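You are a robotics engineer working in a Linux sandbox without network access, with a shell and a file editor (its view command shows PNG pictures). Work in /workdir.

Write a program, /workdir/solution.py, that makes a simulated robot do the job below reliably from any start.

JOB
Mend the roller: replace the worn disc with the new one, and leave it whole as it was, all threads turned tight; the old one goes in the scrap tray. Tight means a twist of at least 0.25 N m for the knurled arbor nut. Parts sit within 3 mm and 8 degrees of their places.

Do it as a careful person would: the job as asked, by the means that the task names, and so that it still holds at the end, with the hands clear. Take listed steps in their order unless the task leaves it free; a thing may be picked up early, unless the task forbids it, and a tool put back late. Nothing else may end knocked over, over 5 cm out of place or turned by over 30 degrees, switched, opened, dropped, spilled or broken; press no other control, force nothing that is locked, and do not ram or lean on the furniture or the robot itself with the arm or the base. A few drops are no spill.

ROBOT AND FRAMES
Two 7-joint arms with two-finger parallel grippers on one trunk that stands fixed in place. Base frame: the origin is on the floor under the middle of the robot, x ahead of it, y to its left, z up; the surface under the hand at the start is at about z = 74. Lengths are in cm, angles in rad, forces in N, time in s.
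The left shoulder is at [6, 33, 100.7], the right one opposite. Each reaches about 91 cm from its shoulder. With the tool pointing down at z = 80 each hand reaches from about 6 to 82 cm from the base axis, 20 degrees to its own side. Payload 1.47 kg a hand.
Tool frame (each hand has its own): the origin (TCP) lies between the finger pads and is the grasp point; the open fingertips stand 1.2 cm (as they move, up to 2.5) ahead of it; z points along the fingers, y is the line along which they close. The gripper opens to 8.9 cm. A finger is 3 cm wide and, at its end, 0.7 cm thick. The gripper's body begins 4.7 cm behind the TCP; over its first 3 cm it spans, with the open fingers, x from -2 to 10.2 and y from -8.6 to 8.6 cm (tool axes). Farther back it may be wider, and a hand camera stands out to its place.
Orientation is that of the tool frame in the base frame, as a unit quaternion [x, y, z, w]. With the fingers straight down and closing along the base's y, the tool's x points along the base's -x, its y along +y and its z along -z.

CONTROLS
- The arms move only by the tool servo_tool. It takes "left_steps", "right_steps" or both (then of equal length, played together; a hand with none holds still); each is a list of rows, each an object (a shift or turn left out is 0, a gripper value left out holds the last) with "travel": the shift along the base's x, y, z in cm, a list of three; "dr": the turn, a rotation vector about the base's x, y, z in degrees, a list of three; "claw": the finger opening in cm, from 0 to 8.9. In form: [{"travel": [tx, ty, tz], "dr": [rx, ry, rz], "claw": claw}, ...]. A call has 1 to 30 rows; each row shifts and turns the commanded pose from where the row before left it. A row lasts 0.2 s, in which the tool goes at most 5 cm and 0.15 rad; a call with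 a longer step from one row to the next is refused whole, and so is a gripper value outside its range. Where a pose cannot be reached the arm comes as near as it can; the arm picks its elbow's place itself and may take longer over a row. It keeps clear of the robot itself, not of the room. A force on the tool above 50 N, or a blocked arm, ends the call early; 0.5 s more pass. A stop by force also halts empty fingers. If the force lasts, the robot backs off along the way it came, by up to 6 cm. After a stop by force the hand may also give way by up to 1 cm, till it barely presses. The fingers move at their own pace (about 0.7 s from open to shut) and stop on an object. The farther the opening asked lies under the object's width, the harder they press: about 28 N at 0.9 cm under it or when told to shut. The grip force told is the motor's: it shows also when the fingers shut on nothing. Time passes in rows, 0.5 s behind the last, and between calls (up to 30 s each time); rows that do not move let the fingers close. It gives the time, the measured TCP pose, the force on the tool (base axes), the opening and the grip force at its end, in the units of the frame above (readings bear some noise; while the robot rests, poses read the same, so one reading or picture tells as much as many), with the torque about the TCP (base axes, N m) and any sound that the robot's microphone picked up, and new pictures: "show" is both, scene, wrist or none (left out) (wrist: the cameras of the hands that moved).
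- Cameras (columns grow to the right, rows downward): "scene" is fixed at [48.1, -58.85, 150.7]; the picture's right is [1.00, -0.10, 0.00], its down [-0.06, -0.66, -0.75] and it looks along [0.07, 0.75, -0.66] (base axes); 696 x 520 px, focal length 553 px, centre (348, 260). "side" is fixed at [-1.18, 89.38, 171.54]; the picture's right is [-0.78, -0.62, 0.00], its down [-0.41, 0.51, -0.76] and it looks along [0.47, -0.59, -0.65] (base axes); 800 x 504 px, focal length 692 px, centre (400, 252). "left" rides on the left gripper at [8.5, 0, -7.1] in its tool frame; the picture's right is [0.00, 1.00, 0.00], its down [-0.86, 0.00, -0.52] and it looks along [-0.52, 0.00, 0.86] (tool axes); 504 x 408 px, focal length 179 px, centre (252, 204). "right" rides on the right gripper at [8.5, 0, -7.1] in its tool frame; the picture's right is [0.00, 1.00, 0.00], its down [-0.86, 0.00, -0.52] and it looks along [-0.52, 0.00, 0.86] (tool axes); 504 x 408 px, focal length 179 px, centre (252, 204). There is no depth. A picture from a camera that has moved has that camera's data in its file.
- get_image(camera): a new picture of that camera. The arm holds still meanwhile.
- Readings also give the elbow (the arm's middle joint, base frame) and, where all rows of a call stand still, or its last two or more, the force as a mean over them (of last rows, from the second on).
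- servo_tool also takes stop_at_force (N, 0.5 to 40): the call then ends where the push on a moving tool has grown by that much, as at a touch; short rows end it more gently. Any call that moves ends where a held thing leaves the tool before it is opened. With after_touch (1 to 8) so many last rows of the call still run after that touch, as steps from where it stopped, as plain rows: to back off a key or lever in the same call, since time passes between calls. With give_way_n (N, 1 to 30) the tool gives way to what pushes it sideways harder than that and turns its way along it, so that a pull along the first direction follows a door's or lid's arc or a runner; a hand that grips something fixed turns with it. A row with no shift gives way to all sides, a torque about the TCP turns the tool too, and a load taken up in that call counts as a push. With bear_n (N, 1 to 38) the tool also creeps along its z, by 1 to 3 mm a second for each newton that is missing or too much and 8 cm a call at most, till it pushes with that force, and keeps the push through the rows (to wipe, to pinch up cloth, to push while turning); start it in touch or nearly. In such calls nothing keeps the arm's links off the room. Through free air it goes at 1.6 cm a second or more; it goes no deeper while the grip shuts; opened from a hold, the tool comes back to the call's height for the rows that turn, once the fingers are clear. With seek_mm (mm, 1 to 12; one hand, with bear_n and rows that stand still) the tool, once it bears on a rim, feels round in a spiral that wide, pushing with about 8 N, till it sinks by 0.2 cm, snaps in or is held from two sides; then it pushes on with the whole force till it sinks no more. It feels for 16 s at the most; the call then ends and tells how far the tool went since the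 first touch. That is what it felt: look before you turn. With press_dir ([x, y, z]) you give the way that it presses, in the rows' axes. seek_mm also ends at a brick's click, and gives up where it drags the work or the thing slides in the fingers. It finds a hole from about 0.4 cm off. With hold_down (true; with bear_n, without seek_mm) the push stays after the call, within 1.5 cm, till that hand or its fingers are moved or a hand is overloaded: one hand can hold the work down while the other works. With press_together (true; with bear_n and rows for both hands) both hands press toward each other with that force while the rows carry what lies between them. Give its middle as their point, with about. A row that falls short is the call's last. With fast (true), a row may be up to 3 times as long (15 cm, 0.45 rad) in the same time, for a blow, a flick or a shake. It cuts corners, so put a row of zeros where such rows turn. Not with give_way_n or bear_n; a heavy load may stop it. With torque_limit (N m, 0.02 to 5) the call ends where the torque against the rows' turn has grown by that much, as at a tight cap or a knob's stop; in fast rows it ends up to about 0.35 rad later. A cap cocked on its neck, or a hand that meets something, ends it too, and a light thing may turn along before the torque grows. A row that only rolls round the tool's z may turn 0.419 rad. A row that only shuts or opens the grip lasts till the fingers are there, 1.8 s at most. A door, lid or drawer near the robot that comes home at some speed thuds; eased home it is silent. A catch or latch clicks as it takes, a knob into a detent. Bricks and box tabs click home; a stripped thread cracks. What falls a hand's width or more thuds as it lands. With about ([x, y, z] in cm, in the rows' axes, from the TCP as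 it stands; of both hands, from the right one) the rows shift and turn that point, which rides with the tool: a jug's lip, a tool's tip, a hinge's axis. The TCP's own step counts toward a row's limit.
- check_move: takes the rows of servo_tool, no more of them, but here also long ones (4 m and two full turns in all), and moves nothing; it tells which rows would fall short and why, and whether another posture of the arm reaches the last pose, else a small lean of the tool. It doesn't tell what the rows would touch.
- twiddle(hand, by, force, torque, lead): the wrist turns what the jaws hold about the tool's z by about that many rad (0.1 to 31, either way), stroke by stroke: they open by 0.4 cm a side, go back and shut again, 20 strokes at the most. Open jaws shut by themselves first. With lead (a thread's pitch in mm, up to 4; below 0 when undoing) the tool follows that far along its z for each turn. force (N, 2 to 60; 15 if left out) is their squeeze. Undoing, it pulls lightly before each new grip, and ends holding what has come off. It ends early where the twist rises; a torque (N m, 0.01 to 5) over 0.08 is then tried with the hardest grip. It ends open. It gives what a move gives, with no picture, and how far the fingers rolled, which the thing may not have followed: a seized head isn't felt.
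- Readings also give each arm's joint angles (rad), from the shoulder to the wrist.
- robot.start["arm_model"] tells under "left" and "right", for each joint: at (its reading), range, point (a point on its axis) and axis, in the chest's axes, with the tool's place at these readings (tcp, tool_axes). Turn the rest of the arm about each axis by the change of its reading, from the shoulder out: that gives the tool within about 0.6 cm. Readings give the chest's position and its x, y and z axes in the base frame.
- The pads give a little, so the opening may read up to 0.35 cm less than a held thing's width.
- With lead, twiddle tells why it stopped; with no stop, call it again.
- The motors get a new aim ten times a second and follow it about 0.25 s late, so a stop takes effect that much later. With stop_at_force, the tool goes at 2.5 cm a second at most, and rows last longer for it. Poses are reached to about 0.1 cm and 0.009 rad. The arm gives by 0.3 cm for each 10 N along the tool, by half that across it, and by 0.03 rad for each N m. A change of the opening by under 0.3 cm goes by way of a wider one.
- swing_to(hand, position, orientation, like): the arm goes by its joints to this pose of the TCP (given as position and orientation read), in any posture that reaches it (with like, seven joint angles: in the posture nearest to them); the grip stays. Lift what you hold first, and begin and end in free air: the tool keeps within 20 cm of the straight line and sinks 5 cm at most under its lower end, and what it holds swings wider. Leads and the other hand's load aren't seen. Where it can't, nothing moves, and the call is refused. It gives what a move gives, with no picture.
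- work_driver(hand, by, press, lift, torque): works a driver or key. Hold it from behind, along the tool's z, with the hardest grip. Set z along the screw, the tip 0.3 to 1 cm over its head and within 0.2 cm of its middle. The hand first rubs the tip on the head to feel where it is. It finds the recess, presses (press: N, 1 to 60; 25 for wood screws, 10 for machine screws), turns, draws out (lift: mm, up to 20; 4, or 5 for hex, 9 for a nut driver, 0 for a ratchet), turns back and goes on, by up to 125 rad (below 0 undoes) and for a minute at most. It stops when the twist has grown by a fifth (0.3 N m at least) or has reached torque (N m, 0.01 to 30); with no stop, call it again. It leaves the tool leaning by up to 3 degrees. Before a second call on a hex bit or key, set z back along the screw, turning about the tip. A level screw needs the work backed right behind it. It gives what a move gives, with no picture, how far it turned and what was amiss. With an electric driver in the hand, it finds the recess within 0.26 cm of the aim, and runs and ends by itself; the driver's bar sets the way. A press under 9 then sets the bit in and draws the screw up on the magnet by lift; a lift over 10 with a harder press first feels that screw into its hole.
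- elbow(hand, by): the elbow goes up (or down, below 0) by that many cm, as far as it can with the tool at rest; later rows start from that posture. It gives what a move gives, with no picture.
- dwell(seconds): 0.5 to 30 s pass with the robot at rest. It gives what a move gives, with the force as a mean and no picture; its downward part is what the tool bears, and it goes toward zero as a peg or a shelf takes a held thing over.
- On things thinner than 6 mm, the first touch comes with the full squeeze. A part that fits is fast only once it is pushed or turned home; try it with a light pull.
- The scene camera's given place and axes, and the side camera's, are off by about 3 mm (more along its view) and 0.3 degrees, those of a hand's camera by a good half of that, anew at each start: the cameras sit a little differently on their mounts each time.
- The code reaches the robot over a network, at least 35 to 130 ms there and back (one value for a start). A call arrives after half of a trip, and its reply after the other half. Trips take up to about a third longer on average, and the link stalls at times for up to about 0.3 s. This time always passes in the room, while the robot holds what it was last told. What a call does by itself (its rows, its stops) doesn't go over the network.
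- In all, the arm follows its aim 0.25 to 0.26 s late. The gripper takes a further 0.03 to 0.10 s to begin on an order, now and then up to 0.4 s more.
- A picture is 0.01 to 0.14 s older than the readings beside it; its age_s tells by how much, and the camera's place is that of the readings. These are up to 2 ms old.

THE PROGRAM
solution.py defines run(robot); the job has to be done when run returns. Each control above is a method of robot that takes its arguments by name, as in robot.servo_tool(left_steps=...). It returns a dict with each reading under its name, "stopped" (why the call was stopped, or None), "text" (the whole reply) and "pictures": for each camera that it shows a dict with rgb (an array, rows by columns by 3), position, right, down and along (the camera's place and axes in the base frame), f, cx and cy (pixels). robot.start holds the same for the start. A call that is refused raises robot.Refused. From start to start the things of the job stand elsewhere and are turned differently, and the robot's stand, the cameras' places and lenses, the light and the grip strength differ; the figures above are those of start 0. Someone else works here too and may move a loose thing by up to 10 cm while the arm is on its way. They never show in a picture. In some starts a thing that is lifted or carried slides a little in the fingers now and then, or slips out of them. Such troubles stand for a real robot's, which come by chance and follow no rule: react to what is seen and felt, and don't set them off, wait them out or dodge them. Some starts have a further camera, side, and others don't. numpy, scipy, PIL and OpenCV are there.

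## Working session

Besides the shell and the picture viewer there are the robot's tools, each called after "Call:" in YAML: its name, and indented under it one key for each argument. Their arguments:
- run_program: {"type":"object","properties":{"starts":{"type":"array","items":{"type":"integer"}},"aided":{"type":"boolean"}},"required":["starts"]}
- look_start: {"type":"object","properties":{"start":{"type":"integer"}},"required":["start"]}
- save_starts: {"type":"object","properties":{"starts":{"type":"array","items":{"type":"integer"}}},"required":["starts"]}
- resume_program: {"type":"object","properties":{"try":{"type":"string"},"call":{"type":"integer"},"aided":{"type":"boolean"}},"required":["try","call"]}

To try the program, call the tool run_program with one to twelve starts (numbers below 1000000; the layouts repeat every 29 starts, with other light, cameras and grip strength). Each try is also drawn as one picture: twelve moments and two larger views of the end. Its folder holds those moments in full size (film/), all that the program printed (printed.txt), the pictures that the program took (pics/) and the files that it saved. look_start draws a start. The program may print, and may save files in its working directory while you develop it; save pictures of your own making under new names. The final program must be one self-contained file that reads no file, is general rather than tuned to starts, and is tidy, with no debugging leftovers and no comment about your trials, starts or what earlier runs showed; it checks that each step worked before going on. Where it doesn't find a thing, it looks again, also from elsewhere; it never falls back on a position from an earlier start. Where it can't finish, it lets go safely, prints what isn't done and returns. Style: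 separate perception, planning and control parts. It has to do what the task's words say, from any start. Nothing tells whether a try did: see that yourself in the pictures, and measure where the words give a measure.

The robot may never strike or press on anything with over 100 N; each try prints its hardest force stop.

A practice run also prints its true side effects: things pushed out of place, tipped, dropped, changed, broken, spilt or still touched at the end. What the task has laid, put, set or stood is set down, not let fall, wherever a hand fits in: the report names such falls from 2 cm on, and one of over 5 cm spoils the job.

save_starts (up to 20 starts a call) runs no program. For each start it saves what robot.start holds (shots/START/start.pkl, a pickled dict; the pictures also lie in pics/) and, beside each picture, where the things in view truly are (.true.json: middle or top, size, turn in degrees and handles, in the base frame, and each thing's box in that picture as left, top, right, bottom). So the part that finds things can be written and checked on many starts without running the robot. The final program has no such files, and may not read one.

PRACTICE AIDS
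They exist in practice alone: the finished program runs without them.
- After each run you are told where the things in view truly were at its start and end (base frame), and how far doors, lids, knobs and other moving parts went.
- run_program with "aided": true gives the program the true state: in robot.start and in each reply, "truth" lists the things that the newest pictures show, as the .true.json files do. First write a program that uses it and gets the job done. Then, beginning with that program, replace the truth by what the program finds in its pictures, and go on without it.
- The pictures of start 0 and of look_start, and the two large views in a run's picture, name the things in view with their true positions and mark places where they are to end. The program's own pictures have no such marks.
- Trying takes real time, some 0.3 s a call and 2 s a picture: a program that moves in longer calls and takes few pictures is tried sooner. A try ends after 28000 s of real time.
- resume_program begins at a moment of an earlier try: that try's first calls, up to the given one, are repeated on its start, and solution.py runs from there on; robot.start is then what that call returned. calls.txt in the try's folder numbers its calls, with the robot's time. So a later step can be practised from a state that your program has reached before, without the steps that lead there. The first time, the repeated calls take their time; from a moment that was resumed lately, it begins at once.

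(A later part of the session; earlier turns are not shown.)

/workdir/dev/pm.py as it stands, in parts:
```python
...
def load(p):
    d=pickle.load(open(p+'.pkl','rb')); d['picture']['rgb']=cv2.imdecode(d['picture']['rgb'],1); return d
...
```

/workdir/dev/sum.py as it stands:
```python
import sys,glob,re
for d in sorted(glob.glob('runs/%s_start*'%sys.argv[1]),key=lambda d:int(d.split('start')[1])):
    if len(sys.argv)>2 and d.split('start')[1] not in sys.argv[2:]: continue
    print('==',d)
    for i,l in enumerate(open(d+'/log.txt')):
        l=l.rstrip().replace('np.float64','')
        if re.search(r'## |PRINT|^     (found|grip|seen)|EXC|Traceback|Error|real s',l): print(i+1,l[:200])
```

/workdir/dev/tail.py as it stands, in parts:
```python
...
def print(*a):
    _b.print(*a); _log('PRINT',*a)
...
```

```bash
cd /workdir; export OMP_NUM_THREADS=1 OPENBLAS_NUM_THREADS=1; timeout 500 python3 dev/t_lean.py 2>&1 | cut -c1-170 | head -90
```

```text
89.95 114 215 10 0 roomiest room -1.5 lean 50 off -56 pinch 1 | first []
      nudges 0 [] 1.7
89.95 114 180 10 0 roomiest room -1.5 lean 50 off -63 pinch 1 | first []
      nudges 0 [] 1.3
89.95 114 270 10 0 roomiest room -1.5 lean 50 off 43 pinch 1 | first []
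      nudges 0 [] 0.6
89.95 114 90 10 0 roomiest room -1.5 lean 50 off -14 pinch 1 | first []
      nudges 0 [] 1.2
89.95 114 45 10 0 roomiest room -1.5 lean 50 off 116 pinch 1 | first []
      nudges 0 [] 1.6
89.95 114 0 10 0 roomiest room -1.5 lean 50 off -50 pinch 1 | first []
      nudges 0 [] 1.3
89.95 72 215 46 34 roomiest room 2.7 lean 52 off 90 pinch 0 | first room 2.6 lean 27 off -121 pinch 0
89.95 72 180 46 36 roomiest room 3.1 lean 38 off -163 pinch 0 | first room 2.9 lean 50 off 17 pinch 0
89.95 72 270 46 27 roomiest room 2.1 lean 27 off -65 pinch 0 | first room 2.1 lean 27 off -65 pinch 0
89.95 72 90 46 36 roomiest room 3.1 lean 38 off 88 pinch 0 | first room 2.9 lean 49 off 87 pinch 0
89.95 72 45 46 36 roomiest room 3.1 lean 38 off 47 pinch 0 | first room 3.1 lean 38 off 47 pinch 0
89.95 72 0 46 36 roomiest room 3.1 lean 38 off 10 pinch 0 | first room 2.8 lean 27 off 10 pinch 0
89.95 90 215 19 8 roomiest room 2.3 lean 40 off -107 pinch 0 | first room 1.7 lean 34 off -121 pinch 0
89.95 90 180 19 9 roomiest room 2.8 lean 34 off -164 pinch 0 | first room 2.5 lean 56 off 17 pinch 0
89.95 90 270 19 9 roomiest room 1.2 lean 40 off -50 pinch 0 | first room 1.2 lean 40 off -50 pinch 0
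89.95 90 90 19 9 roomiest room 2.8 lean 34 off 88 pinch 0 | first room 2.8 lean 34 off 88 pinch 0
89.95 90 45 19 9 roomiest room 2.8 lean 34 off 47 pinch 0 | first room 2.8 lean 34 off 47 pinch 0
89.95 90 0 19 9 roomiest room 2.8 lean 34 off 10 pinch 0 | first room 2.8 lean 34 off 10 pinch 0
89.95 128 215 10 0 roomiest room -1.5 lean 56 off -66 pinch 1 | first []
      nudges 0 [] 1.7
89.95 128 180 10 0 roomiest room -1.5 lean 56 off -53 pinch 1 | first []
      nudges 0 [] 1.6
89.95 128 270 10 0 roomiest room -1.5 lean 56 off 163 pinch 1 | first []
      nudges 0 [] 0.9
89.95 128 90 10 0 roomiest room -1.5 lean 56 off 157 pinch 1 | first []
      nudges 0 [] 1.8
89.95 128 45 10 0 roomiest room -1.5 lean 56 off -1 pinch 1 | first []
      nudges 0 [] 2.1
89.95 128 0 10 0 roomiest room -1.5 lean 56 off -40 pinch 1 | first []
      nudges 0 [] 1.7
89.95 50 215 192 172 roomiest room 2.9 lean 27 off -120 pinch 0 | first room 2.2 lean 50 off 61 pinch 0
89.95 50 180 192 177 roomiest room 3.6 lean 39 off -163 pinch 0 | first room 3.1 lean 50 off 17 pinch 0
89.95 50 270 192 145 roomiest room 2.4 lean 50 off 115 pinch 0 | first room 2.3 lean 50 off 116 pinch 0
89.95 50 90 192 177 roomiest room 3.6 lean 39 off 87 pinch 0 | first room 3.1 lean 50 off 87 pinch 0
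89.95 50 45 192 177 roomiest room 2.9 lean 27 off 47 pinch 0 | first room 2.9 lean 27 off 47 pinch 0
89.95 50 0 192 177 roomiest room 3.6 lean 39 off 10 pinch 0 | first room 2.9 lean 27 off 10 pinch 0
86.75 114 215 10 0 roomiest room -1.5 lean 50 off -56 pinch 1 | first []
      nudges 0 [] 1.8
86.75 114 180 10 0 roomiest room -1.5 lean 50 off -63 pinch 1 | first []
      nudges 0 [] 1.2
86.75 114 270 10 0 roomiest room -1.5 lean 50 off 43 pinch 1 | first []
      nudges 0 [] 0.6
86.75 114 90 10 0 roomiest room -1.5 lean 50 off -14 pinch 1 | first []
      nudges 0 [] 1.5
86.75 114 45 10 0 roomiest room -1.5 lean 50 off 116 pinch 1 | first []
      nudges 0 [] 1.7
86.75 114 0 10 0 roomiest room -1.5 lean 50 off -50 pinch 1 | first []
      nudges 0 [] 1.3
86.75 72 215 46 34 roomiest room 3.0 lean 16 off -122 pinch 0 | first room 3.0 lean 16 off -122 pinch 0
86.75 72 180 46 36 roomiest room 3.1 lean 38 off -163 pinch 0 | first room 2.9 lean 50 off 17 pinch 0
86.75 72 270 46 27 roomiest room 3.0 lean 16 off -66 pinch 0 | first room 3.0 lean 16 off -66 pinch 0
86.75 72 90 46 36 roomiest room 3.1 lean 38 off 88 pinch 0 | first room 3.0 lean 16 off 89 pinch 0
86.75 72 45 46 36 roomiest room 3.1 lean 38 off 47 pinch 0 | first room 3.0 lean 16 off 48 pinch 0
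86.75 72 0 46 36 roomiest room 3.1 lean 38 off 10 pinch 0 | first room 3.0 lean 16 off 10 pinch 0
86.75 90 215 19 8 roomiest room 2.3 lean 40 off -107 pinch 0 | first room 1.7 lean 34 off -121 pinch 0
86.75 90 180 19 9 roomiest room 2.8 lean 34 off -164 pinch 0 | first room 2.5 lean 56 off 17 pinch 0
86.75 90 270 19 9 roomiest room 1.2 lean 40 off -50 pinch 0 | first room 1.2 lean 40 off -50 pinch 0
86.75 90 90 19 9 roomiest room 2.8 lean 34 off 88 pinch 0 | first room 2.8 lean 34 off 88 pinch 0
86.75 90 45 19 9 roomiest room 2.8 lean 34 off 47 pinch 0 | first room 2.8 lean 34 off 47 pinch 0
86.75 90 0 19 9 roomiest room 2.8 lean 34 off 10 pinch 0 | first room 2.8 lean 34 off 10 pinch 0
86.75 128 215 10 0 roomiest room -1.5 lean 56 off -66 pinch 1 | first []
      nudges 3 (array([ -1.3, -10.8, -13.3]), array([ -8.4,  -3.7, -13.3]), -128, np.float64(0.6)) 1.9
86.75 128 180 10 0 roomiest room -1.5 lean 56 off -53 pinch 1 | first []
      nudges 0 [] 1.8
86.75 128 270 10 0 roomiest room -1.5 lean 56 off 163 pinch 1 | first []
      nudges 2 (array([ -8. ,  -8.7, -13.2]), array([  2. ,  -8.7, -13.2]), -105, np.float64(3.9)) 1.1
86.75 128 90 10 0 roomiest room -1.5 lean 56 off 157 pinch 1 | first []
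      nudges 1 (array([ -8. ,   8.7, -13.2]), array([  2. ,   8.7, -13.2]), 105, np.float64(3.9)) 1.6
86.75 128 45 10 0 roomiest room -1.5 lean 56 off -1 pinch 1 | first []
      nudges 1 (array([ 11.8,   0.5, -13.2]), array([  4.7,   7.6, -13.2]), 31, np.float64(1.4)) 2.1
86.75 128 0 10 0 roomiest room -1.5 lean 56 off -40 pinch 1 | first []
      nudges 2 (array([  8.7,   8. , -13.2]), array([  8.7,  -2. , -13.2]), 1, np.float64(3.9)) 1.6
86.75 50 215 192 177 roomiest room 3.2 lean 16 off -121 pinch 0 | first room 2.2 lean 50 off 61 pinch 0
86.75 50 180 192 182 roomiest room 3.7 lean 27 off -163 pinch 0 | first room 3.1 lean 50 off 17 pinch 0
86.75 50 270 192 150 roomiest room 2.6 lean 5 off -66 pinch 0 | first room 2.6 lean 5 off -66 pinch 0
86.75 50 90 192 182 roomiest room 3.7 lean 27 off 87 pinch 0 | first room 3.1 lean 50 off 87 pinch 0
86.75 50 45 192 182 roomiest room 3.2 lean 16 off 47 pinch 0 | first room 2.9 lean 27 off 47 pinch 0
86.75 50 0 192 182 roomiest room 3.7 lean 27 off 10 pinch 0 | first room 3.5 lean 27 off 10 pinch 0
```

```bash
cd /workdir; for d in runs/*; do n=$(grep -c -i "slipped" $d/printed.txt 2>/dev/null); s=${d#*start}; echo "${d#runs/} L$((s%29)) $n"; done | awk '$3>0' | tr '\n' ';'; echo; ls runs | cut -d_ -f1 | uniq -c | tr -s ' ' | tr '\n' ';'; cat exp/inject.py
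```

```text
015_start10 L10 1;015_start11 L11 2;015_start12 L12 1;015_start13 L13 2;015_start8 L8 2;019_start11 L11 1;019_start13 L13 2;020_start17 L17 2;022_start69 L11 1;022_start71 L13 4;022_start74 L16 2;022_start78 L20 1;023_start0 L0 3;023_start17 L17 1;023_start7 L7 1;025_start81 L23 2;025_start82 L24 2;025_start92 L5 2;
 1 004; 1 005; 1 006; 1 007; 1 008; 1 009; 1 010; 1 013; 4 014; 12 015; 3 016; 4 017; 12 018; 4 019; 10 020; 10 021; 12 022; 10 023; 1 024; 12 025;
# ---- practice only: drop parts on purpose
_INJ={'n':0,'rng':None,'done':{}}
_travel=Job.travel
def _drop_travel(self,arm,goal,opening=None):
    if _INJ['rng'] is None: _INJ['rng']=np.random.default_rng(int(abs(self.layout.arbor[0]*1000))+SEED)
    rng=_INJ['rng']; part=arm.load
    if part and length((goal.p-arm.pose.p)[:2])>10 and _INJ['n']<MAXDROPS and _INJ['done'].get(id(part),0)<2 and rng.random()<PDROP[part.kind.name] and not is_pinch(arm.grip):
        _INJ['n']+=1; _INJ['done'][id(part)]=_INJ['done'].get(id(part),0)+1
        self.make_way(arm)
        course=self.layout.low_course(arm.side,arm.course(goal),arm.hull(opening))
        if course[0].p[2]>arm.pose.p[2]+0.3: arm.move(course[0])
        ks=[k for k in range(1,15) if length((course[k].p-self.layout.arbor)[:2])>1.5]
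        k=int(rng.choice(ks)); far=length((course[k].p-self.layout.arbor)[:2])
        w=2*part.kind.radius+1.6
        if rng.random()<PTILT and far>8:
            tilt=rng.uniform(0.5,1.0); arm.move_along(course[1:k+1])
            arm.move(within_reach(arm.side,arm.pose.at_height(max(arm.pose.p[2],self.layout.bench+rng.uniform(14,22)))))
            keep=arm.pose; away=unit((keep.p-self.layout.arbor)*[1,1,0]); back=-toward(bearing(arm.side,keep.p))
            axis=np.cross(UP,unit(back+0.5*toward(rng.uniform(0,6.28))))
            arm.play(rows_along([keep,Pose(spin(tilt*axis)@keep.R,keep.p)],3.0))
            arm.release(LOST); _log('   ## DROP',part.kind.name,'far %.1f z %.0f tilt %.0f'%(far,keep.p[2],np.degrees(tilt)))
            arm.play(rows_along([arm.pose,keep],3.0))
        else:
            rows=rows_along([arm.pose,*course[1:]],3.0,eased=True); at=arm.pose.p+np.cumsum([r['travel'] for r in rows],0)
            i=int(np.argmin(length(at-course[k].p))); rows[max(i-1,0)]['claw']=w
            self.rig.do('servo_tool',**{arm.side+'_steps':rows[:min(i+2,30)]})
            arm.release(LOST); _log('   ## DROP',part.kind.name,'far %.1f z %.0f moving'%(far,course[k].p[2]))
        raise Mishap(f'the {part.kind.name} was dropped on purpose')
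    return _travel(self,arm,goal,opening)
Job.travel=_drop_travel
SEED,MAXDROPS,PTILT=0,5,0.5
PDROP={'nut':0.6,'flange':0.3,'spacer':0.3,'disc':0.6,'worn disc':0.4}
```

```bash
cd /workdir; awk '/^#228 /,/^#262 /' runs/023_start7/log.txt | cut -c1-230; python3 dev/sum.py 023 4 5 0 | cut -c1-200
```

```text
#228 t658 l 25r [-4.57, -0.41, -5.0] claw 6.0 g- -> p[44.19, 1.79, 83.06] h-22.0 lean[40.6, -16.4] F[0.5, 0.5, 0.5] gap5.99 q7 -0.5  
#229 t662 l 20r [-0.06, 0.07, -2.92] g6.0 -> p[44.17, 1.78, 80.01] h-21.8 lean[40.9, -16.2] F[-0.9, -0.8, -0.5] gap5.99 q7 -0.5  
#230 t666 l 16r [1.74, -0.63, -1.48] g6.0 -> p[45.93, 1.16, 78.55] h-21.7 lean[40.9, -16.2] F[-0.7, 0.7, 1.3] gap5.99 q7 -0.5  
#231 t667 l 1r [0.0, 0.0, 0.0] claw 2.6 g- -> p[45.92, 1.16, 78.55] h-21.8 lean[40.9, -16.2] F[-1.3, -0.4, 1.5] gap3.95 q7 -0.5  
#232 t669 l 6r [-1.78, 0.71, 1.6] g10.0 -> p[44.16, 1.87, 80.21] h-21.7 lean[40.9, -16.2] F[-0.1, -0.8, -1.1] gap3.95 q7 -0.5  
     grip [([-1.67, 0.0, 2.72], [45.0, 0.0])]
>> put_down left [37.5, -6.0, 73.96]
#233 check every row is in reach
#234 t670 l 2r [0.0, 0.0, 2.75] g- -> p[44.14, 1.82, 82.94] h-21.8 lean[40.9, -16.3] F[0.2, 0.3, -0.9] gap3.95 q7 -0.5  
#235 t672 l 5r [-6.58, -6.7, 0.02] g- -> p[37.56, -4.79, 82.84] h-48.9 lean[27.1, -30.8] F[0.5, -0.2, 0.1] gap5.63 q7 -0.6  
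#236 t673 l 1r [0.0, 0.0, 0.0] claw 5.4 g- -> p[37.52, -4.82, 82.82] h-49.1 lean[27.0, -30.7] F[0.5, -0.5, -0.4] gap5.44 q7 -0.6  
   ## DROP worn disc far 20.8 z 83 moving
PRINT Trying again: the worn disc was dropped on purpose.
>> scrap worn disc
>> search worn disc
#237 t676 l 6r [0.0, 0.0, 16.14] g- -> p[37.68, -4.83, 99.19] h-49.0 lean[26.9, -30.8] F[-0.5, 0.3, -0.2] gap5.44 q7 -2.1  
>> feel_top 86.76 0.55
#238 t679 l 10r [18.78, 12.88, -0.23] claw 2.8 g- -> p[54.38, 6.73, 98.89] h-28.6 lean[4.2, -2.2] F[-0.2, -0.3, 0.8] gap2.83 q7 -2.9  left hand out of reach, approached as far as the arm can: row 9 (row 9: joint 6 at its end (1 is
PRINT Trying again: the left hand did not get to where it was sent.
>> scrap worn disc
>> search worn disc
>> feel_top 86.76 0.55
#239 t680 l 2r [2.08, 1.32, 0.07] claw 2.8 g- -> p[54.43, 6.82, 98.76] h-28.6 lean[4.0, -2.2] F[-0.1, 0.2, -0.5] gap2.83 q7 -2.9  left hand out of reach, approached as far as the arm can: row 1 (row 1: joint 6 at its end (1 is at 
PRINT Trying again: the left hand did not get to where it was sent.
>> scrap worn disc
>> search worn disc
>> feel_top 86.76 0.55
#240 t681 l 2r [2.03, 1.23, 0.2] claw 2.8 g- -> p[54.45, 6.93, 98.76] h-28.7 lean[3.9, -2.2] F[0.4, -0.2, -0.5] gap2.83 q7 -3.0  left hand out of reach, approached as far as the arm can: row 1 (row 1: joint 6 at its end (1 is at t
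PRINT Trying again: the left hand did not get to where it was sent.
>> scrap worn disc
>> search worn disc
>> feel_top 86.76 0.55
#241 t682 l 2r [2.01, 1.12, 0.2] claw 2.8 g- -> p[54.49, 7.14, 98.76] h-28.2 lean[3.9, -2.0] F[0.2, -0.5, 0.1] gap2.83 q7 -3.0  left hand out of reach, approached as far as the arm can: row 1 (row 1: joint 6 at its end (1 is at th
PRINT Trying again: the left hand did not get to where it was sent.
>> scrap worn disc
>> search worn disc
>> feel_top 86.76 0.55
#242 t683 l 2r [1.97, 0.91, 0.2] claw 2.8 g- -> p[54.45, 7.23, 98.68] h-28.2 lean[3.9, -2.0] F[0.3, -0.5, 1.0] gap2.83 q7 -2.9  left hand out of reach, approached as far as the arm can: row 1 (row 1: joint 6 at its end (1 is at th
PRINT Trying again: the left hand did not get to where it was sent.
>> scrap worn disc
>> search worn disc
>> feel_top 86.76 0.55
#243 t684 l 2r [2.01, 0.82, 0.28] claw 2.8 g- -> p[54.55, 7.31, 98.68] h-28.0 lean[3.8, -2.0] F[0.6, -0.4, -0.1] gap2.83 q7 -3.0  left hand out of reach, approached as far as the arm can: row 1 (row 1: joint 6 at its end (1 is at 
PRINT Trying again: the left hand did not get to where it was sent.
>> scrap worn disc
>> search worn disc
>> feel_top 86.76 0.55
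#244 t685 l 2r [1.91, 0.74, 0.28] claw 2.8 g- -> p[54.56, 7.43, 98.64] h-28.2 lean[3.6, -2.0] F[-0.4, -0.2, 0.3] gap2.83 q7 -3.0  left hand out of reach, approached as far as the arm can: row 1 (row 1: joint 6 at its end (1 is at 
PRINT Trying again: the left hand did not get to where it was sent.
>> scrap worn disc
>> search worn disc
#245 t687 l 2r [0.0, 0.0, 0.32] g- -> p[54.51, 7.45, 98.92] h-28.0 lean[3.8, -2.0] F[0.2, 0.2, -0.7] gap2.83 q7 -3.0  
>> feel_top 86.76 0.55
#246 t688 l 2r [1.95, 0.6, 0.04] claw 2.8 g- -> p[54.51, 7.45, 98.93] h-28.0 lean[3.8, -2.0] F[-0.4, 0.8, -0.3] gap2.83 q7 -3.0  left hand out of reach, approached as far as the arm can: row 1 (row 1: joint 6 at its end (1 is at t
PRINT Trying again: the left hand did not get to where it was sent.
PRINT Stopped: the step 'scrap' failed again and again. Not done: the worn disc is not in the tray; the new disc is not fitted; the roller is not whole and tight.
>> leave
#247 t692 l 14r [-24.51, 30.55, 13.07] g- -> p[29.95, 38.03, 111.9] h11.9 lean[-0.1, 0.1] F[0.8, -0.6, -0.1] gap2.83 q7 -2.5  
real s 1056
== runs/023_start0
88    ## DROP nut far 3.4 z 98 moving
89 PRINT Trying again: the nut was dropped on purpose.
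119      seen [([49.83, 15.19, 74.69], 1, (3.01)), ([49.82, 15.2, 74.69], 1, (2.91)), ([49.82, 15.2, 74.69], 1, (2.89))]  TRUE [49.9, 15.2, 75.0] tilt 0
120      found askew [49.83, 15.19, 74.96] 0  TRUE [49.9, 15.2, 75.0] tilt 0
132      grip [([-0.18, 0.0, 2.42], [34.0, 0.0])]
234    ## DROP worn disc far 7.2 z 99 moving
235 PRINT Trying again: the worn disc was dropped on purpose.
263      seen [([64.23, -0.07, 75.28], 180, (2.88)), ([64.23, -0.07, 75.28], 180, (2.88)), ([64.23, -0.07, 75.28], 180, (2.88))]  TRUE [64.3, -0.1, 75.1] tilt 180
264      found askew [64.23, -0.07, 75.06] 180  TRUE [64.3, -0.1, 75.1] tilt 180
274 PRINT Trying again: the left hand met something on its way.
303      seen [([64.26, -0.07, 75.29], 179, (2.91)), ([64.26, -0.07, 75.29], 179, (2.91)), ([64.26, -0.07, 75.29], 179, (2.91))]  TRUE [64.3, -0.1, 75.1] tilt 180
304      found askew [64.26, -0.07, 75.06] 180  TRUE [64.3, -0.1, 75.1] tilt 180
321 PRINT Trying again: the worn disc slipped out of the fingers.
349      seen [([64.53, -0.29, 75.31], 179, (2.87)), ([64.53, -0.29, 75.31], 179, (2.87)), ([64.53, -0.29, 75.31], 179, (2.87))]  TRUE [64.6, -0.3, 75.1] tilt 180
350      found askew [64.53, -0.29, 75.06] 180  TRUE [64.6, -0.3, 75.1] tilt 180
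360 PRINT Trying again: the left hand met something on its way.
389      seen [([64.56, -0.29, 75.27], 179, (2.89)), ([64.56, -0.29, 75.27], 179, (2.88)), ([64.56, -0.29, 75.27], 179, (2.87))]  TRUE [64.6, -0.3, 75.1] tilt 180
390      found askew [64.56, -0.29, 75.06] 180  TRUE [64.6, -0.3, 75.1] tilt 180
400 PRINT Trying again: the left hand met something on its way.
428      seen [([64.55, -0.29, 75.29], 180, (2.89)), ([64.55, -0.29, 75.29], 180, (2.89)), ([64.55, -0.29, 75.29], 180, (2.89))]  TRUE [64.6, -0.3, 75.1] tilt 180
429      found askew [64.55, -0.29, 75.06] 180  TRUE [64.6, -0.3, 75.1] tilt 180
446 PRINT Trying again: the worn disc slipped out of the fingers.
475      seen [([64.29, -0.65, 75.29], 180, (2.89)), ([64.29, -0.65, 75.29], 180, (2.89)), ([64.29, -0.65, 75.29], 180, (2.89))]  TRUE [64.3, -0.6, 75.1] tilt 180
476      found askew [64.29, -0.65, 75.06] 180  TRUE [64.3, -0.6, 75.1] tilt 180
486 PRINT Trying again: the left hand met something on its way.
515      seen [([64.29, -0.65, 75.29], 179, (2.89)), ([64.29, -0.65, 75.29], 179, (2.89)), ([64.29, -0.65, 75.29], 179, (2.89))]  TRUE [64.3, -0.6, 75.1] tilt 180
516      found askew [64.29, -0.65, 75.06] 180  TRUE [64.3, -0.6, 75.1] tilt 180
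526 PRINT Trying again: the left hand met something on its way.
555      seen [([64.28, -0.67, 75.26], 179, (2.79)), ([64.28, -0.66, 75.26], 179, (2.79)), ([64.29, -0.66, 75.26], 179, (2.79))]  TRUE [64.3, -0.6, 75.1] tilt 180
556      found askew [64.28, -0.67, 75.06] 180  TRUE [64.3, -0.6, 75.1] tilt 180
573 PRINT Trying again: the worn disc slipped out of the fingers.
602      seen [([63.9, -1.0, 75.29], 180, (2.86)), ([63.9, -1.0, 75.29], 180, (2.86)), ([63.9, -1.0, 75.29], 180, (2.86))]  TRUE [63.9, -1.0, 75.1] tilt 180
603      found askew [63.9, -1.0, 75.06] 180  TRUE [63.9, -1.0, 75.1] tilt 180
612 PRINT Trying again: the left hand met something on its way.
613 PRINT Stopped: the step 'scrap' failed again and again. Not done: the worn disc is not in the tray; the new disc is not fitted; the roller is not whole and tight.
617 real s 1972
== runs/023_start4
129    ## DROP disc far 7.1 z 99 moving
130 PRINT Trying again: the disc was dropped on purpose.
161      seen [([49.74, 40.31, 79.11], 114, (-0.27)), ([48.2, 39.61, 77.62], 122, (-0.28)), ([48.38, 39.33, 79.48], 91, (-0.49))]  TRUE [47.4, 41.9, 75.1] tilt 0
187      seen [([46.0, 19.05, 78.42], 116, (0.47)), ([45.87, 19.0, 79.17], 121, (0.21)), ([46.39, 20.6, 78.13], 119, (-0.35))]  TRUE [46.0, 19.1, 78.4] tilt 114
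219      seen [([44.87, 19.76, 78.85], 76, (-0.36)), ([44.72, 19.23, 78.69], 93, (-0.39)), ([44.9, 18.8, 77.47], 146, (-0.49))]  TRUE [46.0, 19.1, 78.4] tilt 114
253      seen [([48.47, 44.48, 79.34], 118, (-0.2)), ([48.37, 44.33, 78.53], 57, (-0.29)), ([46.86, 44.59, 78.81], 92, (-0.37))]  TRUE [47.4, 41.9, 75.1] tilt 0
267      found askew [46.0, 19.05, 78.47] 116  TRUE [46.0, 19.1, 78.4] tilt 114
270 PRINT Trying again: no hand gets at the disc.
300      seen [([45.36, 40.26, 78.14], 115, (-0.2)), ([44.37, 41.23, 78.53], 88, (-0.52)), ([47.46, 39.06, 78.31], 119, (-0.53))]  TRUE [47.4, 41.9, 75.1] tilt 0
326      seen [([46.03, 19.04, 78.5], 116, (0.18)), ([46.03, 19.04, 78.5], 116, (0.12)), ([45.25, 21.29, 78.1], 121, (-0.21))]  TRUE [46.0, 19.1, 78.4] tilt 114
358      seen [([45.43, 17.94, 78.44], 92, (-0.72)), ([45.01, 18.81, 79.22], 92, (-0.75)), ([45.8, 17.41, 78.38], 89, (-0.82))]  TRUE [46.0, 19.1, 78.4] tilt 114
380      seen [([45.66, 25.69, 79.43], 106, (-9.0)), ([45.89, 26.48, 78.96], 94, (-9.0)), ([46.2, 23.53, 78.9], 68, (-9.0))]  TRUE [46.0, 19.1, 78.4] tilt 114
414      seen [([47.74, 17.68, 78.99], 94, (-0.57)), ([47.83, 17.93, 78.5], 84, (-0.67)), ([47.13, 17.23, 78.85], 60, (-0.71))]  TRUE [46.0, 19.1, 78.4] tilt 114
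432      seen [([48.44, 44.32, 78.34], 123, (-0.19)), ([46.83, 44.65, 78.37], 90, (-0.31)), ([47.53, 45.29, 78.48], 90, (-0.44))]  TRUE [47.4, 41.9, 75.1] tilt 0
438      found askew [46.03, 19.04, 78.48] 116  TRUE [46.0, 19.1, 78.4] tilt 114
441 PRINT Trying again: no hand gets at the disc.
471      seen [([48.55, 39.58, 77.91], 122, (-0.15)), ([45.41, 40.25, 78.32], 115, (-0.23)), ([49.3, 39.84, 78.35], 61, (-0.51))]  TRUE [47.4, 41.9, 75.1] tilt 0
497      seen [([46.01, 19.05, 78.44], 116, (-0.11)), ([45.88, 19.1, 78.67], 124, (-0.34)), ([46.05, 19.03, 78.67], 60, (-0.82))]  TRUE [46.0, 19.1, 78.4] tilt 114
519      seen [([45.11, 43.06, 78.22], 113, (0.06)), ([45.03, 41.71, 77.61], 124, (-0.0)), ([45.92, 39.96, 77.93], 118, (-0.1))]  TRUE [47.4, 41.9, 75.1] tilt 0
545      seen [([46.14, 22.6, 79.13], 57, (-1.2)), ([45.79, 23.44, 78.98], 86, (-9.0)), ([46.74, 26.81, 79.79], 88, (-9.0))]  TRUE [46.0, 19.1, 78.4] tilt 114
579      seen [([48.12, 44.23, 78.99], 116, (0.86)), ([49.59, 43.78, 78.26], 116, (-0.06)), ([49.54, 43.98, 78.48], 110, (-0.11))]  TRUE [47.4, 41.9, 75.1] tilt 0
591      seen [([47.62, 46.29, 79.37], 89, (-0.41)), ([47.13, 46.39, 79.37], 85, (-0.42)), ([47.71, 46.77, 78.42], 119, (-0.46))]  TRUE [47.4, 41.9, 75.1] tilt 0
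592      found askew [48.12, 44.23, 78.47] 116  TRUE [47.4, 41.9, 75.1] tilt 0
603 PRINT Trying again: the fingers did not close on the disc.
634      seen [([46.05, 21.05, 78.43], 88, (-0.6)), ([44.96, 21.68, 78.2], 59, (-0.71)), ([45.81, 21.98, 79.28], 99, (-0.77))]  TRUE [46.0, 19.1, 78.4] tilt 114
652      seen [([45.07, 41.72, 77.79], 123, (-0.04)), ([44.87, 42.33, 78.83], 115, (-0.16)), ([45.17, 40.34, 78.1], 119, (-0.2))]  TRUE [47.4, 41.9, 75.1] tilt 0
668      seen [([45.4, 40.3, 77.97], 117, (-0.12)), ([48.41, 39.64, 77.59], 121, (-0.21)), ([49.62, 40.18, 78.6], 118, (-0.43))]  TRUE [47.4, 41.9, 75.1] tilt 0
689      seen [([46.24, 23.93, 78.9], 92, (-0.38)), ([46.16, 25.91, 78.48], 97, (-9.0)), ([46.9, 26.0, 79.41], 93, (-9.0))]  TRUE [46.0, 19.1, 78.4] tilt 114
706      seen [([45.09, 39.74, 78.19], 120, (-0.25)), ([44.82, 39.02, 78.71], 95, (-0.39)), ([45.8, 39.35, 78.7], 92, (-0.45))]  TRUE [47.4, 41.9, 75.1] tilt 0
737      seen [([48.46, 44.33, 78.06], 117, (0.39)), ([48.73, 44.16, 78.62], 62, (-0.38)), ([45.06, 42.73, 78.36], 122, (-0.53))]  TRUE [47.4, 41.9, 75.1] tilt 0
749      seen [([48.65, 44.57, 78.53], 58, (-0.13)), ([48.47, 44.6, 78.4], 120, (-0.43)), ([48.3, 44.43, 77.97], 119, (-0.48))]  TRUE [47.4, 41.9, 75.1] tilt 0
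766      seen [([49.37, 39.31, 78.32], 87, (0.6)), ([49.45, 39.26, 78.55], 90, (0.44)), ([49.84, 39.21, 78.56], 94, (0.14))]  TRUE [47.4, 41.9, 75.1] tilt 0
786      found askew [49.37, 39.31, 78.97] 87  TRUE [47.4, 41.9, 75.1] tilt 0
795 PRINT Trying again: the fingers did not close on the disc.
819      seen [([45.43, 40.39, 78.42], 117, (-0.25)), ([49.48, 40.12, 78.41], 116, (-0.51)), ([48.45, 39.27, 78.76], 91, (-0.55))]  TRUE [47.4, 41.9, 75.1] tilt 0
836      seen [([45.09, 41.81, 77.58], 122, (0.08)), ([44.98, 42.49, 78.38], 118, (-0.23)), ([45.8, 40.19, 77.9], 119, (-0.28))]  TRUE [47.4, 41.9, 75.1] tilt 0
862      seen [([52.61, 16.53, 79.21], 96, (-9.0)), ([48.8, 16.54, 79.22], 92, (-9.0)), ([48.68, 17.92, 78.35], 92, (-9.0))]  TRUE [46.0, 19.1, 78.4] tilt 114
884      seen [([46.07, 19.14, 78.4], 115, (-0.24)), ([48.33, 18.21, 79.49], 92, (-0.58)), ([47.17, 19.79, 78.82], 116, (-1.03))]  TRUE [46.0, 19.1, 78.4] tilt 114
904      seen [([43.61, 19.2, 78.67], 86, (-0.66)), ([44.74, 16.85, 78.71], 86, (-0.72)), ([44.49, 18.65, 79.27], 90, (-1.03))]  TRUE [46.0, 19.1, 78.4] tilt 114
926      seen [([49.06, 30.23, 79.32], 79, (-9.0)), ([49.35, 30.2, 78.97], 102, (-9.0)), ([48.23, 34.89, 79.36], 89, (-9.0))]  TRUE [47.4, 41.9, 75.1] tilt 0
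948      seen [([44.96, 42.45, 78.62], 115, (-0.21)), ([48.13, 44.23, 78.1], 118, (-0.27)), ([49.36, 44.11, 78.25], 111, (-0.52))]  TRUE [47.4, 41.9, 75.1] tilt 0
960      seen [([49.94, 43.01, 78.92], 93, (-0.39)), ([48.19, 44.38, 78.42], 120, (-0.47)), ([50.38, 45.44, 78.3], 125, (-0.57))]  TRUE [47.4, 41.9, 75.1] tilt 0
978      seen [([49.6, 38.17, 78.29], 117, (-0.48)), ([52.36, 39.74, 79.68], 87, (-0.53)), ([49.69, 38.31, 75.54], 154, (-0.54))]  TRUE [47.4, 41.9, 75.1] tilt 0
990      seen [([58.08, 42.12, 79.45], 95, (-9.0)), ([55.03, 41.26, 78.34], 101, (-9.0)), ([56.29, 39.72, 79.49], 86, (-9.0))]  TRUE [47.4, 41.9, 75.1] tilt 0
1007      seen [([46.28, 26.81, 79.37], 86, (-9.0)), ([48.78, 28.87, 79.36], 78, (-9.0)), ([45.9, 26.21, 79.23], 105, (-9.0))]  TRUE [51.5, 23.0, 79.3] tilt 0
1031      seen [([45.99, 16.98, 79.42], 88, (-0.24)), ([47.61, 17.14, 80.04], 96, (-0.47)), ([47.48, 17.94, 77.96], 113, (-0.98))]  TRUE [46.0, 19.1, 78.4] tilt 114
1044      found askew [45.09, 41.81, 78.22] 122  TRUE [47.4, 41.9, 75.1] tilt 0
1054 PRINT Trying again: the fingers did not close on the disc.
1083      seen [([44.92, 21.99, 77.66], 120, (-0.47)), ([48.01, 18.64, 78.36], 83, (-0.48)), ([46.09, 19.36, 77.97], 111, (-0.51))]  TRUE [46.0, 19.1, 78.4] tilt 114
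1101      seen [([45.1, 41.69, 77.8], 123, (-0.35)), ([44.52, 43.12, 78.61], 90, (-0.38)), ([44.92, 42.05, 78.05], 119, (-0.43))]  TRUE [47.4, 41.9, 75.1] tilt 0
1117      seen [([48.36, 39.63, 78.23], 122, (-0.41)), ([47.35, 39.24, 77.78], 119, (-0.54)), ([45.55, 40.32, 78.72], 116, (-0.63))]  TRUE [47.4, 41.9, 75.1] tilt 0
1135      seen [([48.3, 39.45, 77.91], 123, (-0.45)), ([49.97, 40.19, 78.95], 119, (-0.48)), ([51.86, 40.66, 76.4], 145, (-0.63))]  TRUE [47.4, 41.9, 75.1] tilt 0
1152      seen [([44.8, 22.01, 78.64], 114, (-0.42)), ([44.98, 21.84, 78.28], 60, (-0.75)), ([44.8, 26.14, 78.48], 90, (-9.0))]  TRUE [46.0, 19.1, 78.4] tilt 114
1170      seen [([51.2, 17.23, 79.73], 115, (-9.0)), ([54.33, 19.72, 80.85], 91, (-9.0)), ([54.11, 18.97, 80.13], 91, (-9.0))]  TRUE [51.5, 23.0, 79.3] tilt 0
1202      seen [([49.22, 31.81, 78.05], 111, (-9.0)), ([49.17, 30.08, 79.32], 81, (-9.0)), ([48.72, 32.34, 78.86], 63, (-9.0))]  TRUE [51.5, 23.0, 79.3] tilt 0
1224      seen [([48.31, 44.2, 79.21], 117, (0.08)), ([49.43, 44.05, 78.75], 112, (-0.38)), ([47.83, 44.78, 78.87], 88, (-0.71))]  TRUE [47.4, 41.9, 75.1] tilt 0
1236      seen [([48.86, 44.35, 78.59], 115, (0.8)), ([48.63, 44.49, 78.11], 122, (-0.36)), ([51.56, 43.96, 76.54], 145, (-0.48))]  TRUE [47.4, 41.9, 75.1] tilt 0
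1237      found askew [48.86, 44.35, 78.5] 115  TRUE [47.4, 41.9, 75.1] tilt 0
1246 PRINT Trying again: the fingers did not close on the disc.
1270      seen [([49.28, 39.94, 77.8], 118, (0.88)), ([49.6, 40.31, 77.74], 122, (0.8)), ([50.4, 41.29, 78.02], 116, (0.02))]  TRUE [47.4, 41.9, 75.1] tilt 0
1287      seen [([45.45, 21.07, 78.69], 122, (-0.2)), ([45.09, 21.21, 77.9], 118, (-0.29)), ([45.7, 21.18, 79.16], 63, (-0.64))]  TRUE [46.0, 19.1, 78.4] tilt 114
1305      seen [([45.71, 44.37, 78.63], 90, (-0.47)), ([48.43, 44.28, 78.66], 60, (-0.57)), ([48.25, 44.27, 78.44], 119, (-0.71))]  TRUE [47.4, 41.9, 75.1] tilt 0
1317      seen [([45.1, 42.16, 77.73], 123, (-0.23)), ([44.94, 42.6, 78.98], 117, (-0.54)), ([44.27, 43.04, 78.34], 92, (-0.57))]  TRUE [47.4, 41.9, 75.1] tilt 0
1331      seen [([47.04, 39.07, 77.63], 125, (-0.51)), ([48.66, 39.24, 78.56], 91, (-0.56)), ([49.72, 39.98, 77.97], 122, (-0.65))]  TRUE [47.4, 41.9, 75.1] tilt 0
1337      found askew [49.28, 39.94, 78.36] 118  TRUE [47.4, 41.9, 75.1] tilt 0
1345 PRINT Trying again: the fingers did not close on the disc.
1370      seen [([46.18, 39.17, 79.62], 88, (-0.54)), ([45.51, 40.48, 78.06], 118, (-0.56)), ([48.58, 39.23, 78.75], 90, (-0.9))]  TRUE [47.4, 41.9, 75.1] tilt 0
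1387      seen [([45.3, 40.14, 78.16], 116, (-0.36)), ([44.86, 40.29, 78.45], 89, (-0.46)), ([44.41, 42.6, 78.66], 90, (-0.51))]  TRUE [47.4, 41.9, 75.1] tilt 0
1413      seen [([52.68, 16.51, 79.03], 95, (-9.0)), ([52.49, 16.52, 79.1], 95, (-9.0)), ([52.03, 16.5, 78.38], 95, (-9.0))]  TRUE [46.0, 19.1, 78.4] tilt 114
1431      seen [([51.92, 18.56, 80.67], 96, (-9.0)), ([51.42, 16.94, 79.53], 115, (-9.0)), ([54.71, 19.76, 80.79], 88, (-9.0))]  TRUE [51.5, 23.0, 79.3] tilt 0
1453      seen [([44.84, 22.24, 79.2], 111, (-0.37)), ([47.66, 17.8, 78.52], 94, (-0.4)), ([46.01, 19.25, 78.35], 113, (-0.43))]  TRUE [46.0, 19.1, 78.4] tilt 114
1475      seen [([46.16, 19.17, 78.58], 114, (-0.09)), ([46.31, 19.39, 78.54], 118, (-0.48)), ([44.88, 18.39, 78.88], 93, (-0.95))]  TRUE [46.0, 19.1, 78.4] tilt 114
1502      seen [([45.54, 44.53, 78.31], 93, (-0.51)), ([46.85, 44.71, 78.81], 92, (-0.7)), ([45.2, 44.16, 79.36], 112, (-0.72))]  TRUE [47.4, 41.9, 75.1] tilt 0
1518      seen [([55.37, 41.5, 79.04], 85, (-9.0)), ([57.87, 41.49, 79.23], 91, (-9.0)), ([55.4, 41.5, 79.09], 85, (-9.0))]  TRUE [47.4, 41.9, 75.1] tilt 0
1535      seen [([46.49, 27.31, 80.12], 95, (-9.0)), ([49.68, 28.8, 78.83], 80, (-9.0)), ([46.09, 26.7, 78.29], 91, (-9.0))]  TRUE [51.5, 23.0, 79.3] tilt 0
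1555 PRINT Stopped: the disc is nowhere to be seen. Not done: the worn disc is not in the tray; the new disc is not fitted; the roller is not whole and tight.
1558 real s 6061
== runs/023_start5
92    ## DROP nut far 8.1 z 97 moving
93 PRINT Trying again: the nut was dropped on purpose.
123      seen [([54.83, 21.86, 74.56], 1, (2.85)), ([54.83, 21.85, 74.56], 1, (2.79)), ([54.83, 21.85, 74.55], 1, (2.74))]  TRUE [54.8, 21.9, 75.0] tilt 0
124      found askew [54.83, 21.86, 74.96] 0  TRUE [54.8, 21.9, 75.0] tilt 0
135      grip [([0.12, 0.0, 2.45], [-22.0, 0.0])]
276 PRINT Trying again: the disc is not where it was.
302      seen [([38.62, 22.15, 74.78], 1, (2.86)), ([38.63, 22.15, 74.78], 1, (2.84)), ([38.63, 22.15, 74.78], 1, (2.84))]  TRUE [38.7, 22.1, 75.1] tilt 0
303      found on the bench [38.62, 22.15, 75.06] 0  TRUE [38.7, 22.1, 75.1] tilt 0
326    ## DROP disc far 5.2 z 99 moving
327 PRINT Trying again: the disc was dropped on purpose.
357      seen [([53.76, 13.25, 78.39], 89, (-0.1)), ([54.58, 13.54, 78.72], 87, (-0.14)), ([56.31, 13.86, 79.28], 89, (-0.22))]  TRUE [54.2, 14.4, 78.9] tilt 72
379      seen [([48.13, 0.46, 77.91], 120, (-0.21)), ([50.99, -1.95, 79.18], 110, (-0.22)), ([49.51, -1.5, 78.66], 117, (-0.27))]  TRUE [50.1, 1.0, 75.1] tilt 0
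396      seen [([56.35, 13.07, 80.15], 86, (-0.12)), ([54.88, 12.08, 79.57], 88, (-0.19)), ([54.7, 12.37, 79.03], 91, (-0.21))]  TRUE [54.2, 14.4, 78.9] tilt 72
409      seen [([49.71, 5.31, 78.71], 83, (-0.18)), ([46.94, 2.81, 78.28], 88, (-0.33)), ([46.87, 2.84, 75.67], 91, (-0.62))]  TRUE [50.1, 1.0, 75.1] tilt 0
430      seen [([52.63, 2.37, 78.37], 127, (-0.21)), ([52.68, 2.31, 78.97], 66, (-0.29)), ([53.75, 1.94, 79.6], 91, (-0.31))]  TRUE [50.1, 1.0, 75.1] tilt 0
452      seen [([54.03, 15.58, 79.05], 90, (-0.08)), ([53.9, 16.27, 78.89], 91, (-0.13)), ([55.36, 15.92, 80.53], 90, (-0.15))]  TRUE [54.2, 14.4, 78.9] tilt 72
474      seen [([54.57, 0.51, 78.91], 95, (-0.12)), ([54.84, 0.99, 80.88], 91, (-0.33)), ([54.14, 1.58, 77.59], 128, (-0.47))]  TRUE [50.1, 1.0, 75.1] tilt 0
506      seen [([54.94, 18.65, 81.12], 94, (-0.28)), ([54.63, 18.56, 79.19], 87, (-0.41)), ([55.32, 19.04, 78.78], 84, (-0.49))]  TRUE [54.2, 14.4, 78.9] tilt 72
535      seen [([49.52, -1.33, 77.65], 124, (-0.23)), ([51.42, -3.03, 78.87], 86, (-0.49)), ([51.27, -3.08, 78.31], 93, (-0.55))]  TRUE [50.1, 1.0, 75.1] tilt 0
548 PRINT Stopped: the disc is nowhere to be seen. Not done: the new disc is not fitted; the roller is not whole and tight.
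551 real s 2150
```

```bash
cd /workdir; export OMP_NUM_THREADS=1 OPENBLAS_NUM_THREADS=1; python3 dev/sum.py 022 | cut -c1-170 | grep -v "mended\|real s\|^==" ; grep -n ">> put_down" runs/023_start7/log.txt | head; python3 dev/mkresume.py runs/023_start7 237 "w=P(WORN,40,-3,6.2,LOST);;job.persist(job.search,w)" && python3 -c "import ast;ast.parse(open('solution.py').read())"
```

```text
163 PRINT Trying again: the spacer slipped out of the fingers.
192      seen [([37.27, 20.31, 74.53], 1, (5.3)), ([37.27, 20.31, 74.53], 1, (5.3)), ([37.27, 20.31, 74.53], 1, (5.29))]  TRUE [37.3, 20.3, 74.5] tilt 0
193      found on the bench [37.27, 20.31, 74.45] 0  TRUE [37.3, 20.3, 74.5] tilt 0
388 PRINT Trying again: the flange does not sit well in the fingers.
294 PRINT Trying again: the disc has been moved.
360 PRINT Trying again: the flange slipped out of the fingers.
388      seen [([52.02, 23.24, 74.61], 0, (4.15)), ([52.02, 23.25, 74.62], 1, (4.12)), ([52.02, 23.24, 74.61], 0, (4.12))]  TRUE [52.0, 23.2, 74.5] tilt 0
389      found on the bench [52.02, 23.24, 74.47] 0  TRUE [52.0, 23.2, 74.5] tilt 0
412 PRINT Trying again: the flange slipped out of the fingers.
440      seen [([52.09, 23.28, 74.65], 0, (4.19)), ([52.09, 23.27, 74.65], 0, (4.16)), ([52.09, 23.28, 74.65], 0, (4.15))]  TRUE [52.1, 23.3, 74.5] tilt 0
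441      found on the bench [52.09, 23.28, 74.47] 0  TRUE [52.1, 23.3, 74.5] tilt 0
463 PRINT Trying again: the flange slipped out of the fingers.
494      seen [([55.34, 19.98, 74.72], 1, (4.17)), ([55.34, 19.97, 74.72], 1, (4.17)), ([55.34, 19.97, 74.72], 1, (4.15))]  TRUE [55.3, 20.0, 74.5] tilt 0
495      found askew [55.34, 19.98, 74.47] 0  TRUE [55.3, 20.0, 74.5] tilt 0
506      grip [([1.25, 0.0, 2.11], [-29.0, 0.0])]
512 PRINT Trying again: the flange slipped out of the fingers.
542      seen [([54.8, 21.35, 74.75], 0, (4.16)), ([54.8, 21.35, 74.75], 0, (4.16)), ([54.8, 21.34, 74.74], 0, (4.11))]  TRUE [54.8, 21.3, 74.5] tilt 0
543      found on the bench [54.8, 21.35, 74.47] 0  TRUE [54.8, 21.3, 74.5] tilt 0
110 PRINT Trying again: the flange slipped out of the fingers.
136      seen [([56.84, -6.84, 74.6], 1, (4.68)), ([56.84, -6.84, 74.59], 1, (4.67)), ([56.84, -6.84, 74.6], 1, (4.67))]  TRUE [56.8, -6.8, 74.5] tilt 0
137      found on the bench [56.84, -6.84, 74.44] 0  TRUE [56.8, -6.8, 74.5] tilt 0
401 PRINT Trying again: the flange slipped out of the fingers.
432      seen [([58.41, -4.65, 74.62], 1, (4.33)), ([58.41, -4.65, 74.62], 1, (4.3)), ([58.41, -4.65, 74.62], 1, (4.3))]  TRUE [58.4, -4.6, 74.5] tilt 0
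433      found on the bench [58.41, -4.65, 74.44] 0  TRUE [58.4, -4.6, 74.5] tilt 0
300 PRINT Trying again: the disc is not where it was.
326      seen [([39.98, 1.65, 75.18], 1, (5.05)), ([40.0, 1.64, 75.22], 1, (5.01)), ([39.99, 1.64, 75.16], 1, (4.95))]  TRUE [40.0, 1.6, 75.1] tilt 0
327      found on the bench [39.98, 1.65, 75.05] 0  TRUE [40.0, 1.6, 75.1] tilt 0
294 PRINT Trying again: the disc has been moved.
350 PRINT Trying again: the disc slipped out of the fingers.
376      seen [([55.06, 22.47, 74.68], 1, (4.67)), ([55.07, 22.46, 74.69], 1, (2.83)), ([55.07, 22.46, 74.69], 1, (2.78))]  TRUE [55.1, 22.5, 75.1] tilt 0
377      found on the bench [55.06, 22.47, 75.04] 0  TRUE [55.1, 22.5, 75.1] tilt 0
85:>> put_down left [40.5, 6.0, 73.96]
164:>> put_down left [40.5, 6.0, 73.96]
190:>> put_down left [40.5, 6.0, 73.96]
216:>> put_down left [51.5, -8.5, 73.96]
266:>> put_down left [41.5, 19.0, 73.96]
294:>> put_down left [37.5, -6.5, 73.96]
342:>> put_down left [37.5, -6.0, 73.96]
```

Call:
resume_program:
  try: "023_start7"
  call: 237
  aided: true

```text
start 7: the program ran to its end; ended at 754 s after 22 calls; force stops 0; side effects: br worn was dropped, not set down; picture: runs/026_start7/film.png
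truly, at the start (base frame, cm): disc middle [56.5, 8.0, 79.3], turned -90.0 degrees; disc middle [56.5, 8.0, 82.5], turned -90.0 degrees; disc middle [58.4, 25.6, 75.1], turned 153.0 degrees; disc middle [56.5, 8.0, 88.9], turned -90.0 degrees; roller flange middle [56.5, 8.0, 90.5], turned -90.0 degrees; knurled arbor nut middle [56.5, 8.0, 92.0], turned -90.0 degrees; worn disc middle [56.5, 8.0, 85.7], turned -90.0 degrees; scrap top [73.3, -10.0, 74.4], turned -98.0 degrees
truly, at the end (base frame, cm): disc middle [56.5, 8.0, 79.3], turned -90.0 degrees; disc middle [56.5, 8.0, 82.5], turned -90.0 degrees; spacer middle [56.5, 8.0, 84.1], turned -90.0 degrees; disc middle [58.4, 25.6, 75.1], turned 153.0 degrees; spacer middle [41.6, 18.9, 74.5], turned -61.0 degrees; disc middle [55.1, -4.4, 76.3], turned -81.0 degrees; roller flange middle [40.4, 5.9, 74.5], turned -102.0 degrees; knurled arbor nut middle [50.5, -7.1, 75.0], turned 109.0 degrees; worn disc middle [46.6, 0.7, 75.7], turned -135.0 degrees; scrap top [73.3, -10.0, 74.4], turned -98.0 degrees
```

```bash
cd /workdir; head -16 runs/026_start7/log.txt | cut -c1-200; python3 - <<'E'
import pickle,numpy as np
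s=pickle.load(open('shots/7/start.pkl','rb'))
for k in('left','right'):
    m=s['arm_model'][k]
    print(k,np.round(m['at'],2).tolist(),np.round(m['range'],2).tolist())
    print(np.round(m['axis'],2).tolist())
E
```

```text
#1 t677 l dwell g- -> p[37.98, -4.39, 100.08] h-47.5 lean[25.7, -31.5] F[-0.4, -0.4, -0.3] gap5.41 q7 0.4  
>> search worn disc
>> feel_top 86.76 0.55
#2 t680 l 10r [18.48, 12.44, -1.12] claw 2.8 g- -> p[56.48, 8.05, 98.94] h-26.6 lean[-0.0, -0.1] F[-0.5, -0.7, -0.4] gap2.81 q7 -0.2  
#3 t680 l 1r [0.0, 0.0, 0.02] g10.0 -> p[56.43, 8.04, 98.91] h-26.6 lean[-0.0, -0.1] F[-0.5, 0.7, 0.3] gap2.81 q7 -0.2  
#4 t685 l 19r [0.03, 0.01, -9.02] g4.0 -> p[56.39, 7.99, 89.95] h-26.1 lean[-0.1, 0.2] F[-0.4, -0.4, -1.1] gap2.81 q7 -0.2  
#5 t688 l 13r [0.07, 0.06, -1.21] g4.0 -> p[56.54, 8.06, 88.85] h-26.2 lean[-0.1, 0.2] F[-0.1, -0.6, 0.7] gap2.81 q7 -0.2  
     top None
>> look_round left  worn disc
#6 t690 l 4r [0.0, 0.0, 9.15] g- -> p[56.44, 8.03, 97.99] h-26.1 lean[0.1, 0.2] F[-0.5, -0.2, -0.2] gap2.81 q7 -0.2  
#7 t693 l 13r [-16.44, -11.03, 0.97] claw 8.9 g- -> p[40.05, -3.09, 98.92] h39.4 lean[0.1, -0.1] F[0.3, 0.5, 0.9] gap8.86 q7 1.4  
#8 t694 l dwell g- -> p[40.08, -3.06, 98.93] h39.4 lean[0.1, -0.1] F[0.1, -0.4, 0.0] gap8.86 q7 1.4  
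#9 image left
     leads [[46.6, 0.8], [46.9, 1.0]]  TRUE [46.6, 0.7, 76.8] yaw 15 tilt 8
>> inspect worn disc [46.57, 0.79]
#10 t725 l 5r [5.42, 1.59, -11.47] claw 8.9 g- -> p[45.33, -1.54, 87.54] h64.7 lean[-0.4, -0.1] F[-0.7, -1.5, -1.3] gap8.86 q7 1.6  
left [1.25, -0.61, -0.47, 1.8, -0.28, 1.89, -2.37] [[-3.05, 3.05], [-2.02, 2.06], [-3.05, 3.05], [-0.05, 3.16], [-3.05, 3.05], [-1.66, 3.11], [-3.05, 3.05]]
[[0.0, 0.0, -1.0], [0.95, 0.31, 0.0], [0.18, -0.55, -0.82], [0.73, 0.63, -0.26], [-0.68, 0.66, -0.31], [0.69, 0.72, -0.0], [0.0, -0.0, 1.0]]
right [0.92, -0.31, -0.25, 1.84, -0.08, 1.6, -2.47] [[-3.05, 3.05], [-2.02, 2.06], [-3.05, 3.05], [-0.05, 3.16], [-3.05, 3.05], [-1.66, 3.11], [-3.05, 3.05]]
[[0.0, 0.0, 1.0], [-0.8, 0.6, 0.0], [-0.18, -0.24, 0.95], [-0.63, 0.78, 0.08], [0.78, 0.63, 0.03], [-0.63, 0.78, 0.0], [0.0, 0.0, -1.0]]
```

```bash
cd /workdir; export OMP_NUM_THREADS=1 OPENBLAS_NUM_THREADS=1; python3 dev/mkresume.py runs/023_start7 237 "a=job.worker; q=a.reading('joint angles'); _log('q',q);;f=q.copy(); f[4]=wrap(f[4]+np.pi); f[5]=-f[5]; f[6]=wrap(f[6]+np.pi); g=a.pose.shifted(8*UP);;rig.do('swing_to',hand=a.side,position=g.p.tolist(),orientation=Rotation.from_matrix(g.R).as_quat().tolist(),like=f.tolist()); _log('q',a.reading('joint angles'));;w=P(WORN,40,-3,6.2,LOST);;job.persist(job.felt_on_arbor,w); _log('q',a.reading('joint angles'));;job.travel(a,hand_pose([45,30,84],0.5)); _log('q',a.reading('joint angles'));;a.hindered=True; job.travel(a,hand_pose([45,20,90],2.5)); _log('q',a.reading('joint angles'));;b=job.arms['right']; b.hindered=True; job.travel(b,hand_pose([45,-20,90],2.5)); _log('q',b.reading('joint angles'))" && python3 -c "import ast;ast.parse(open('solution.py').read())"
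```

```text
(no output)
```

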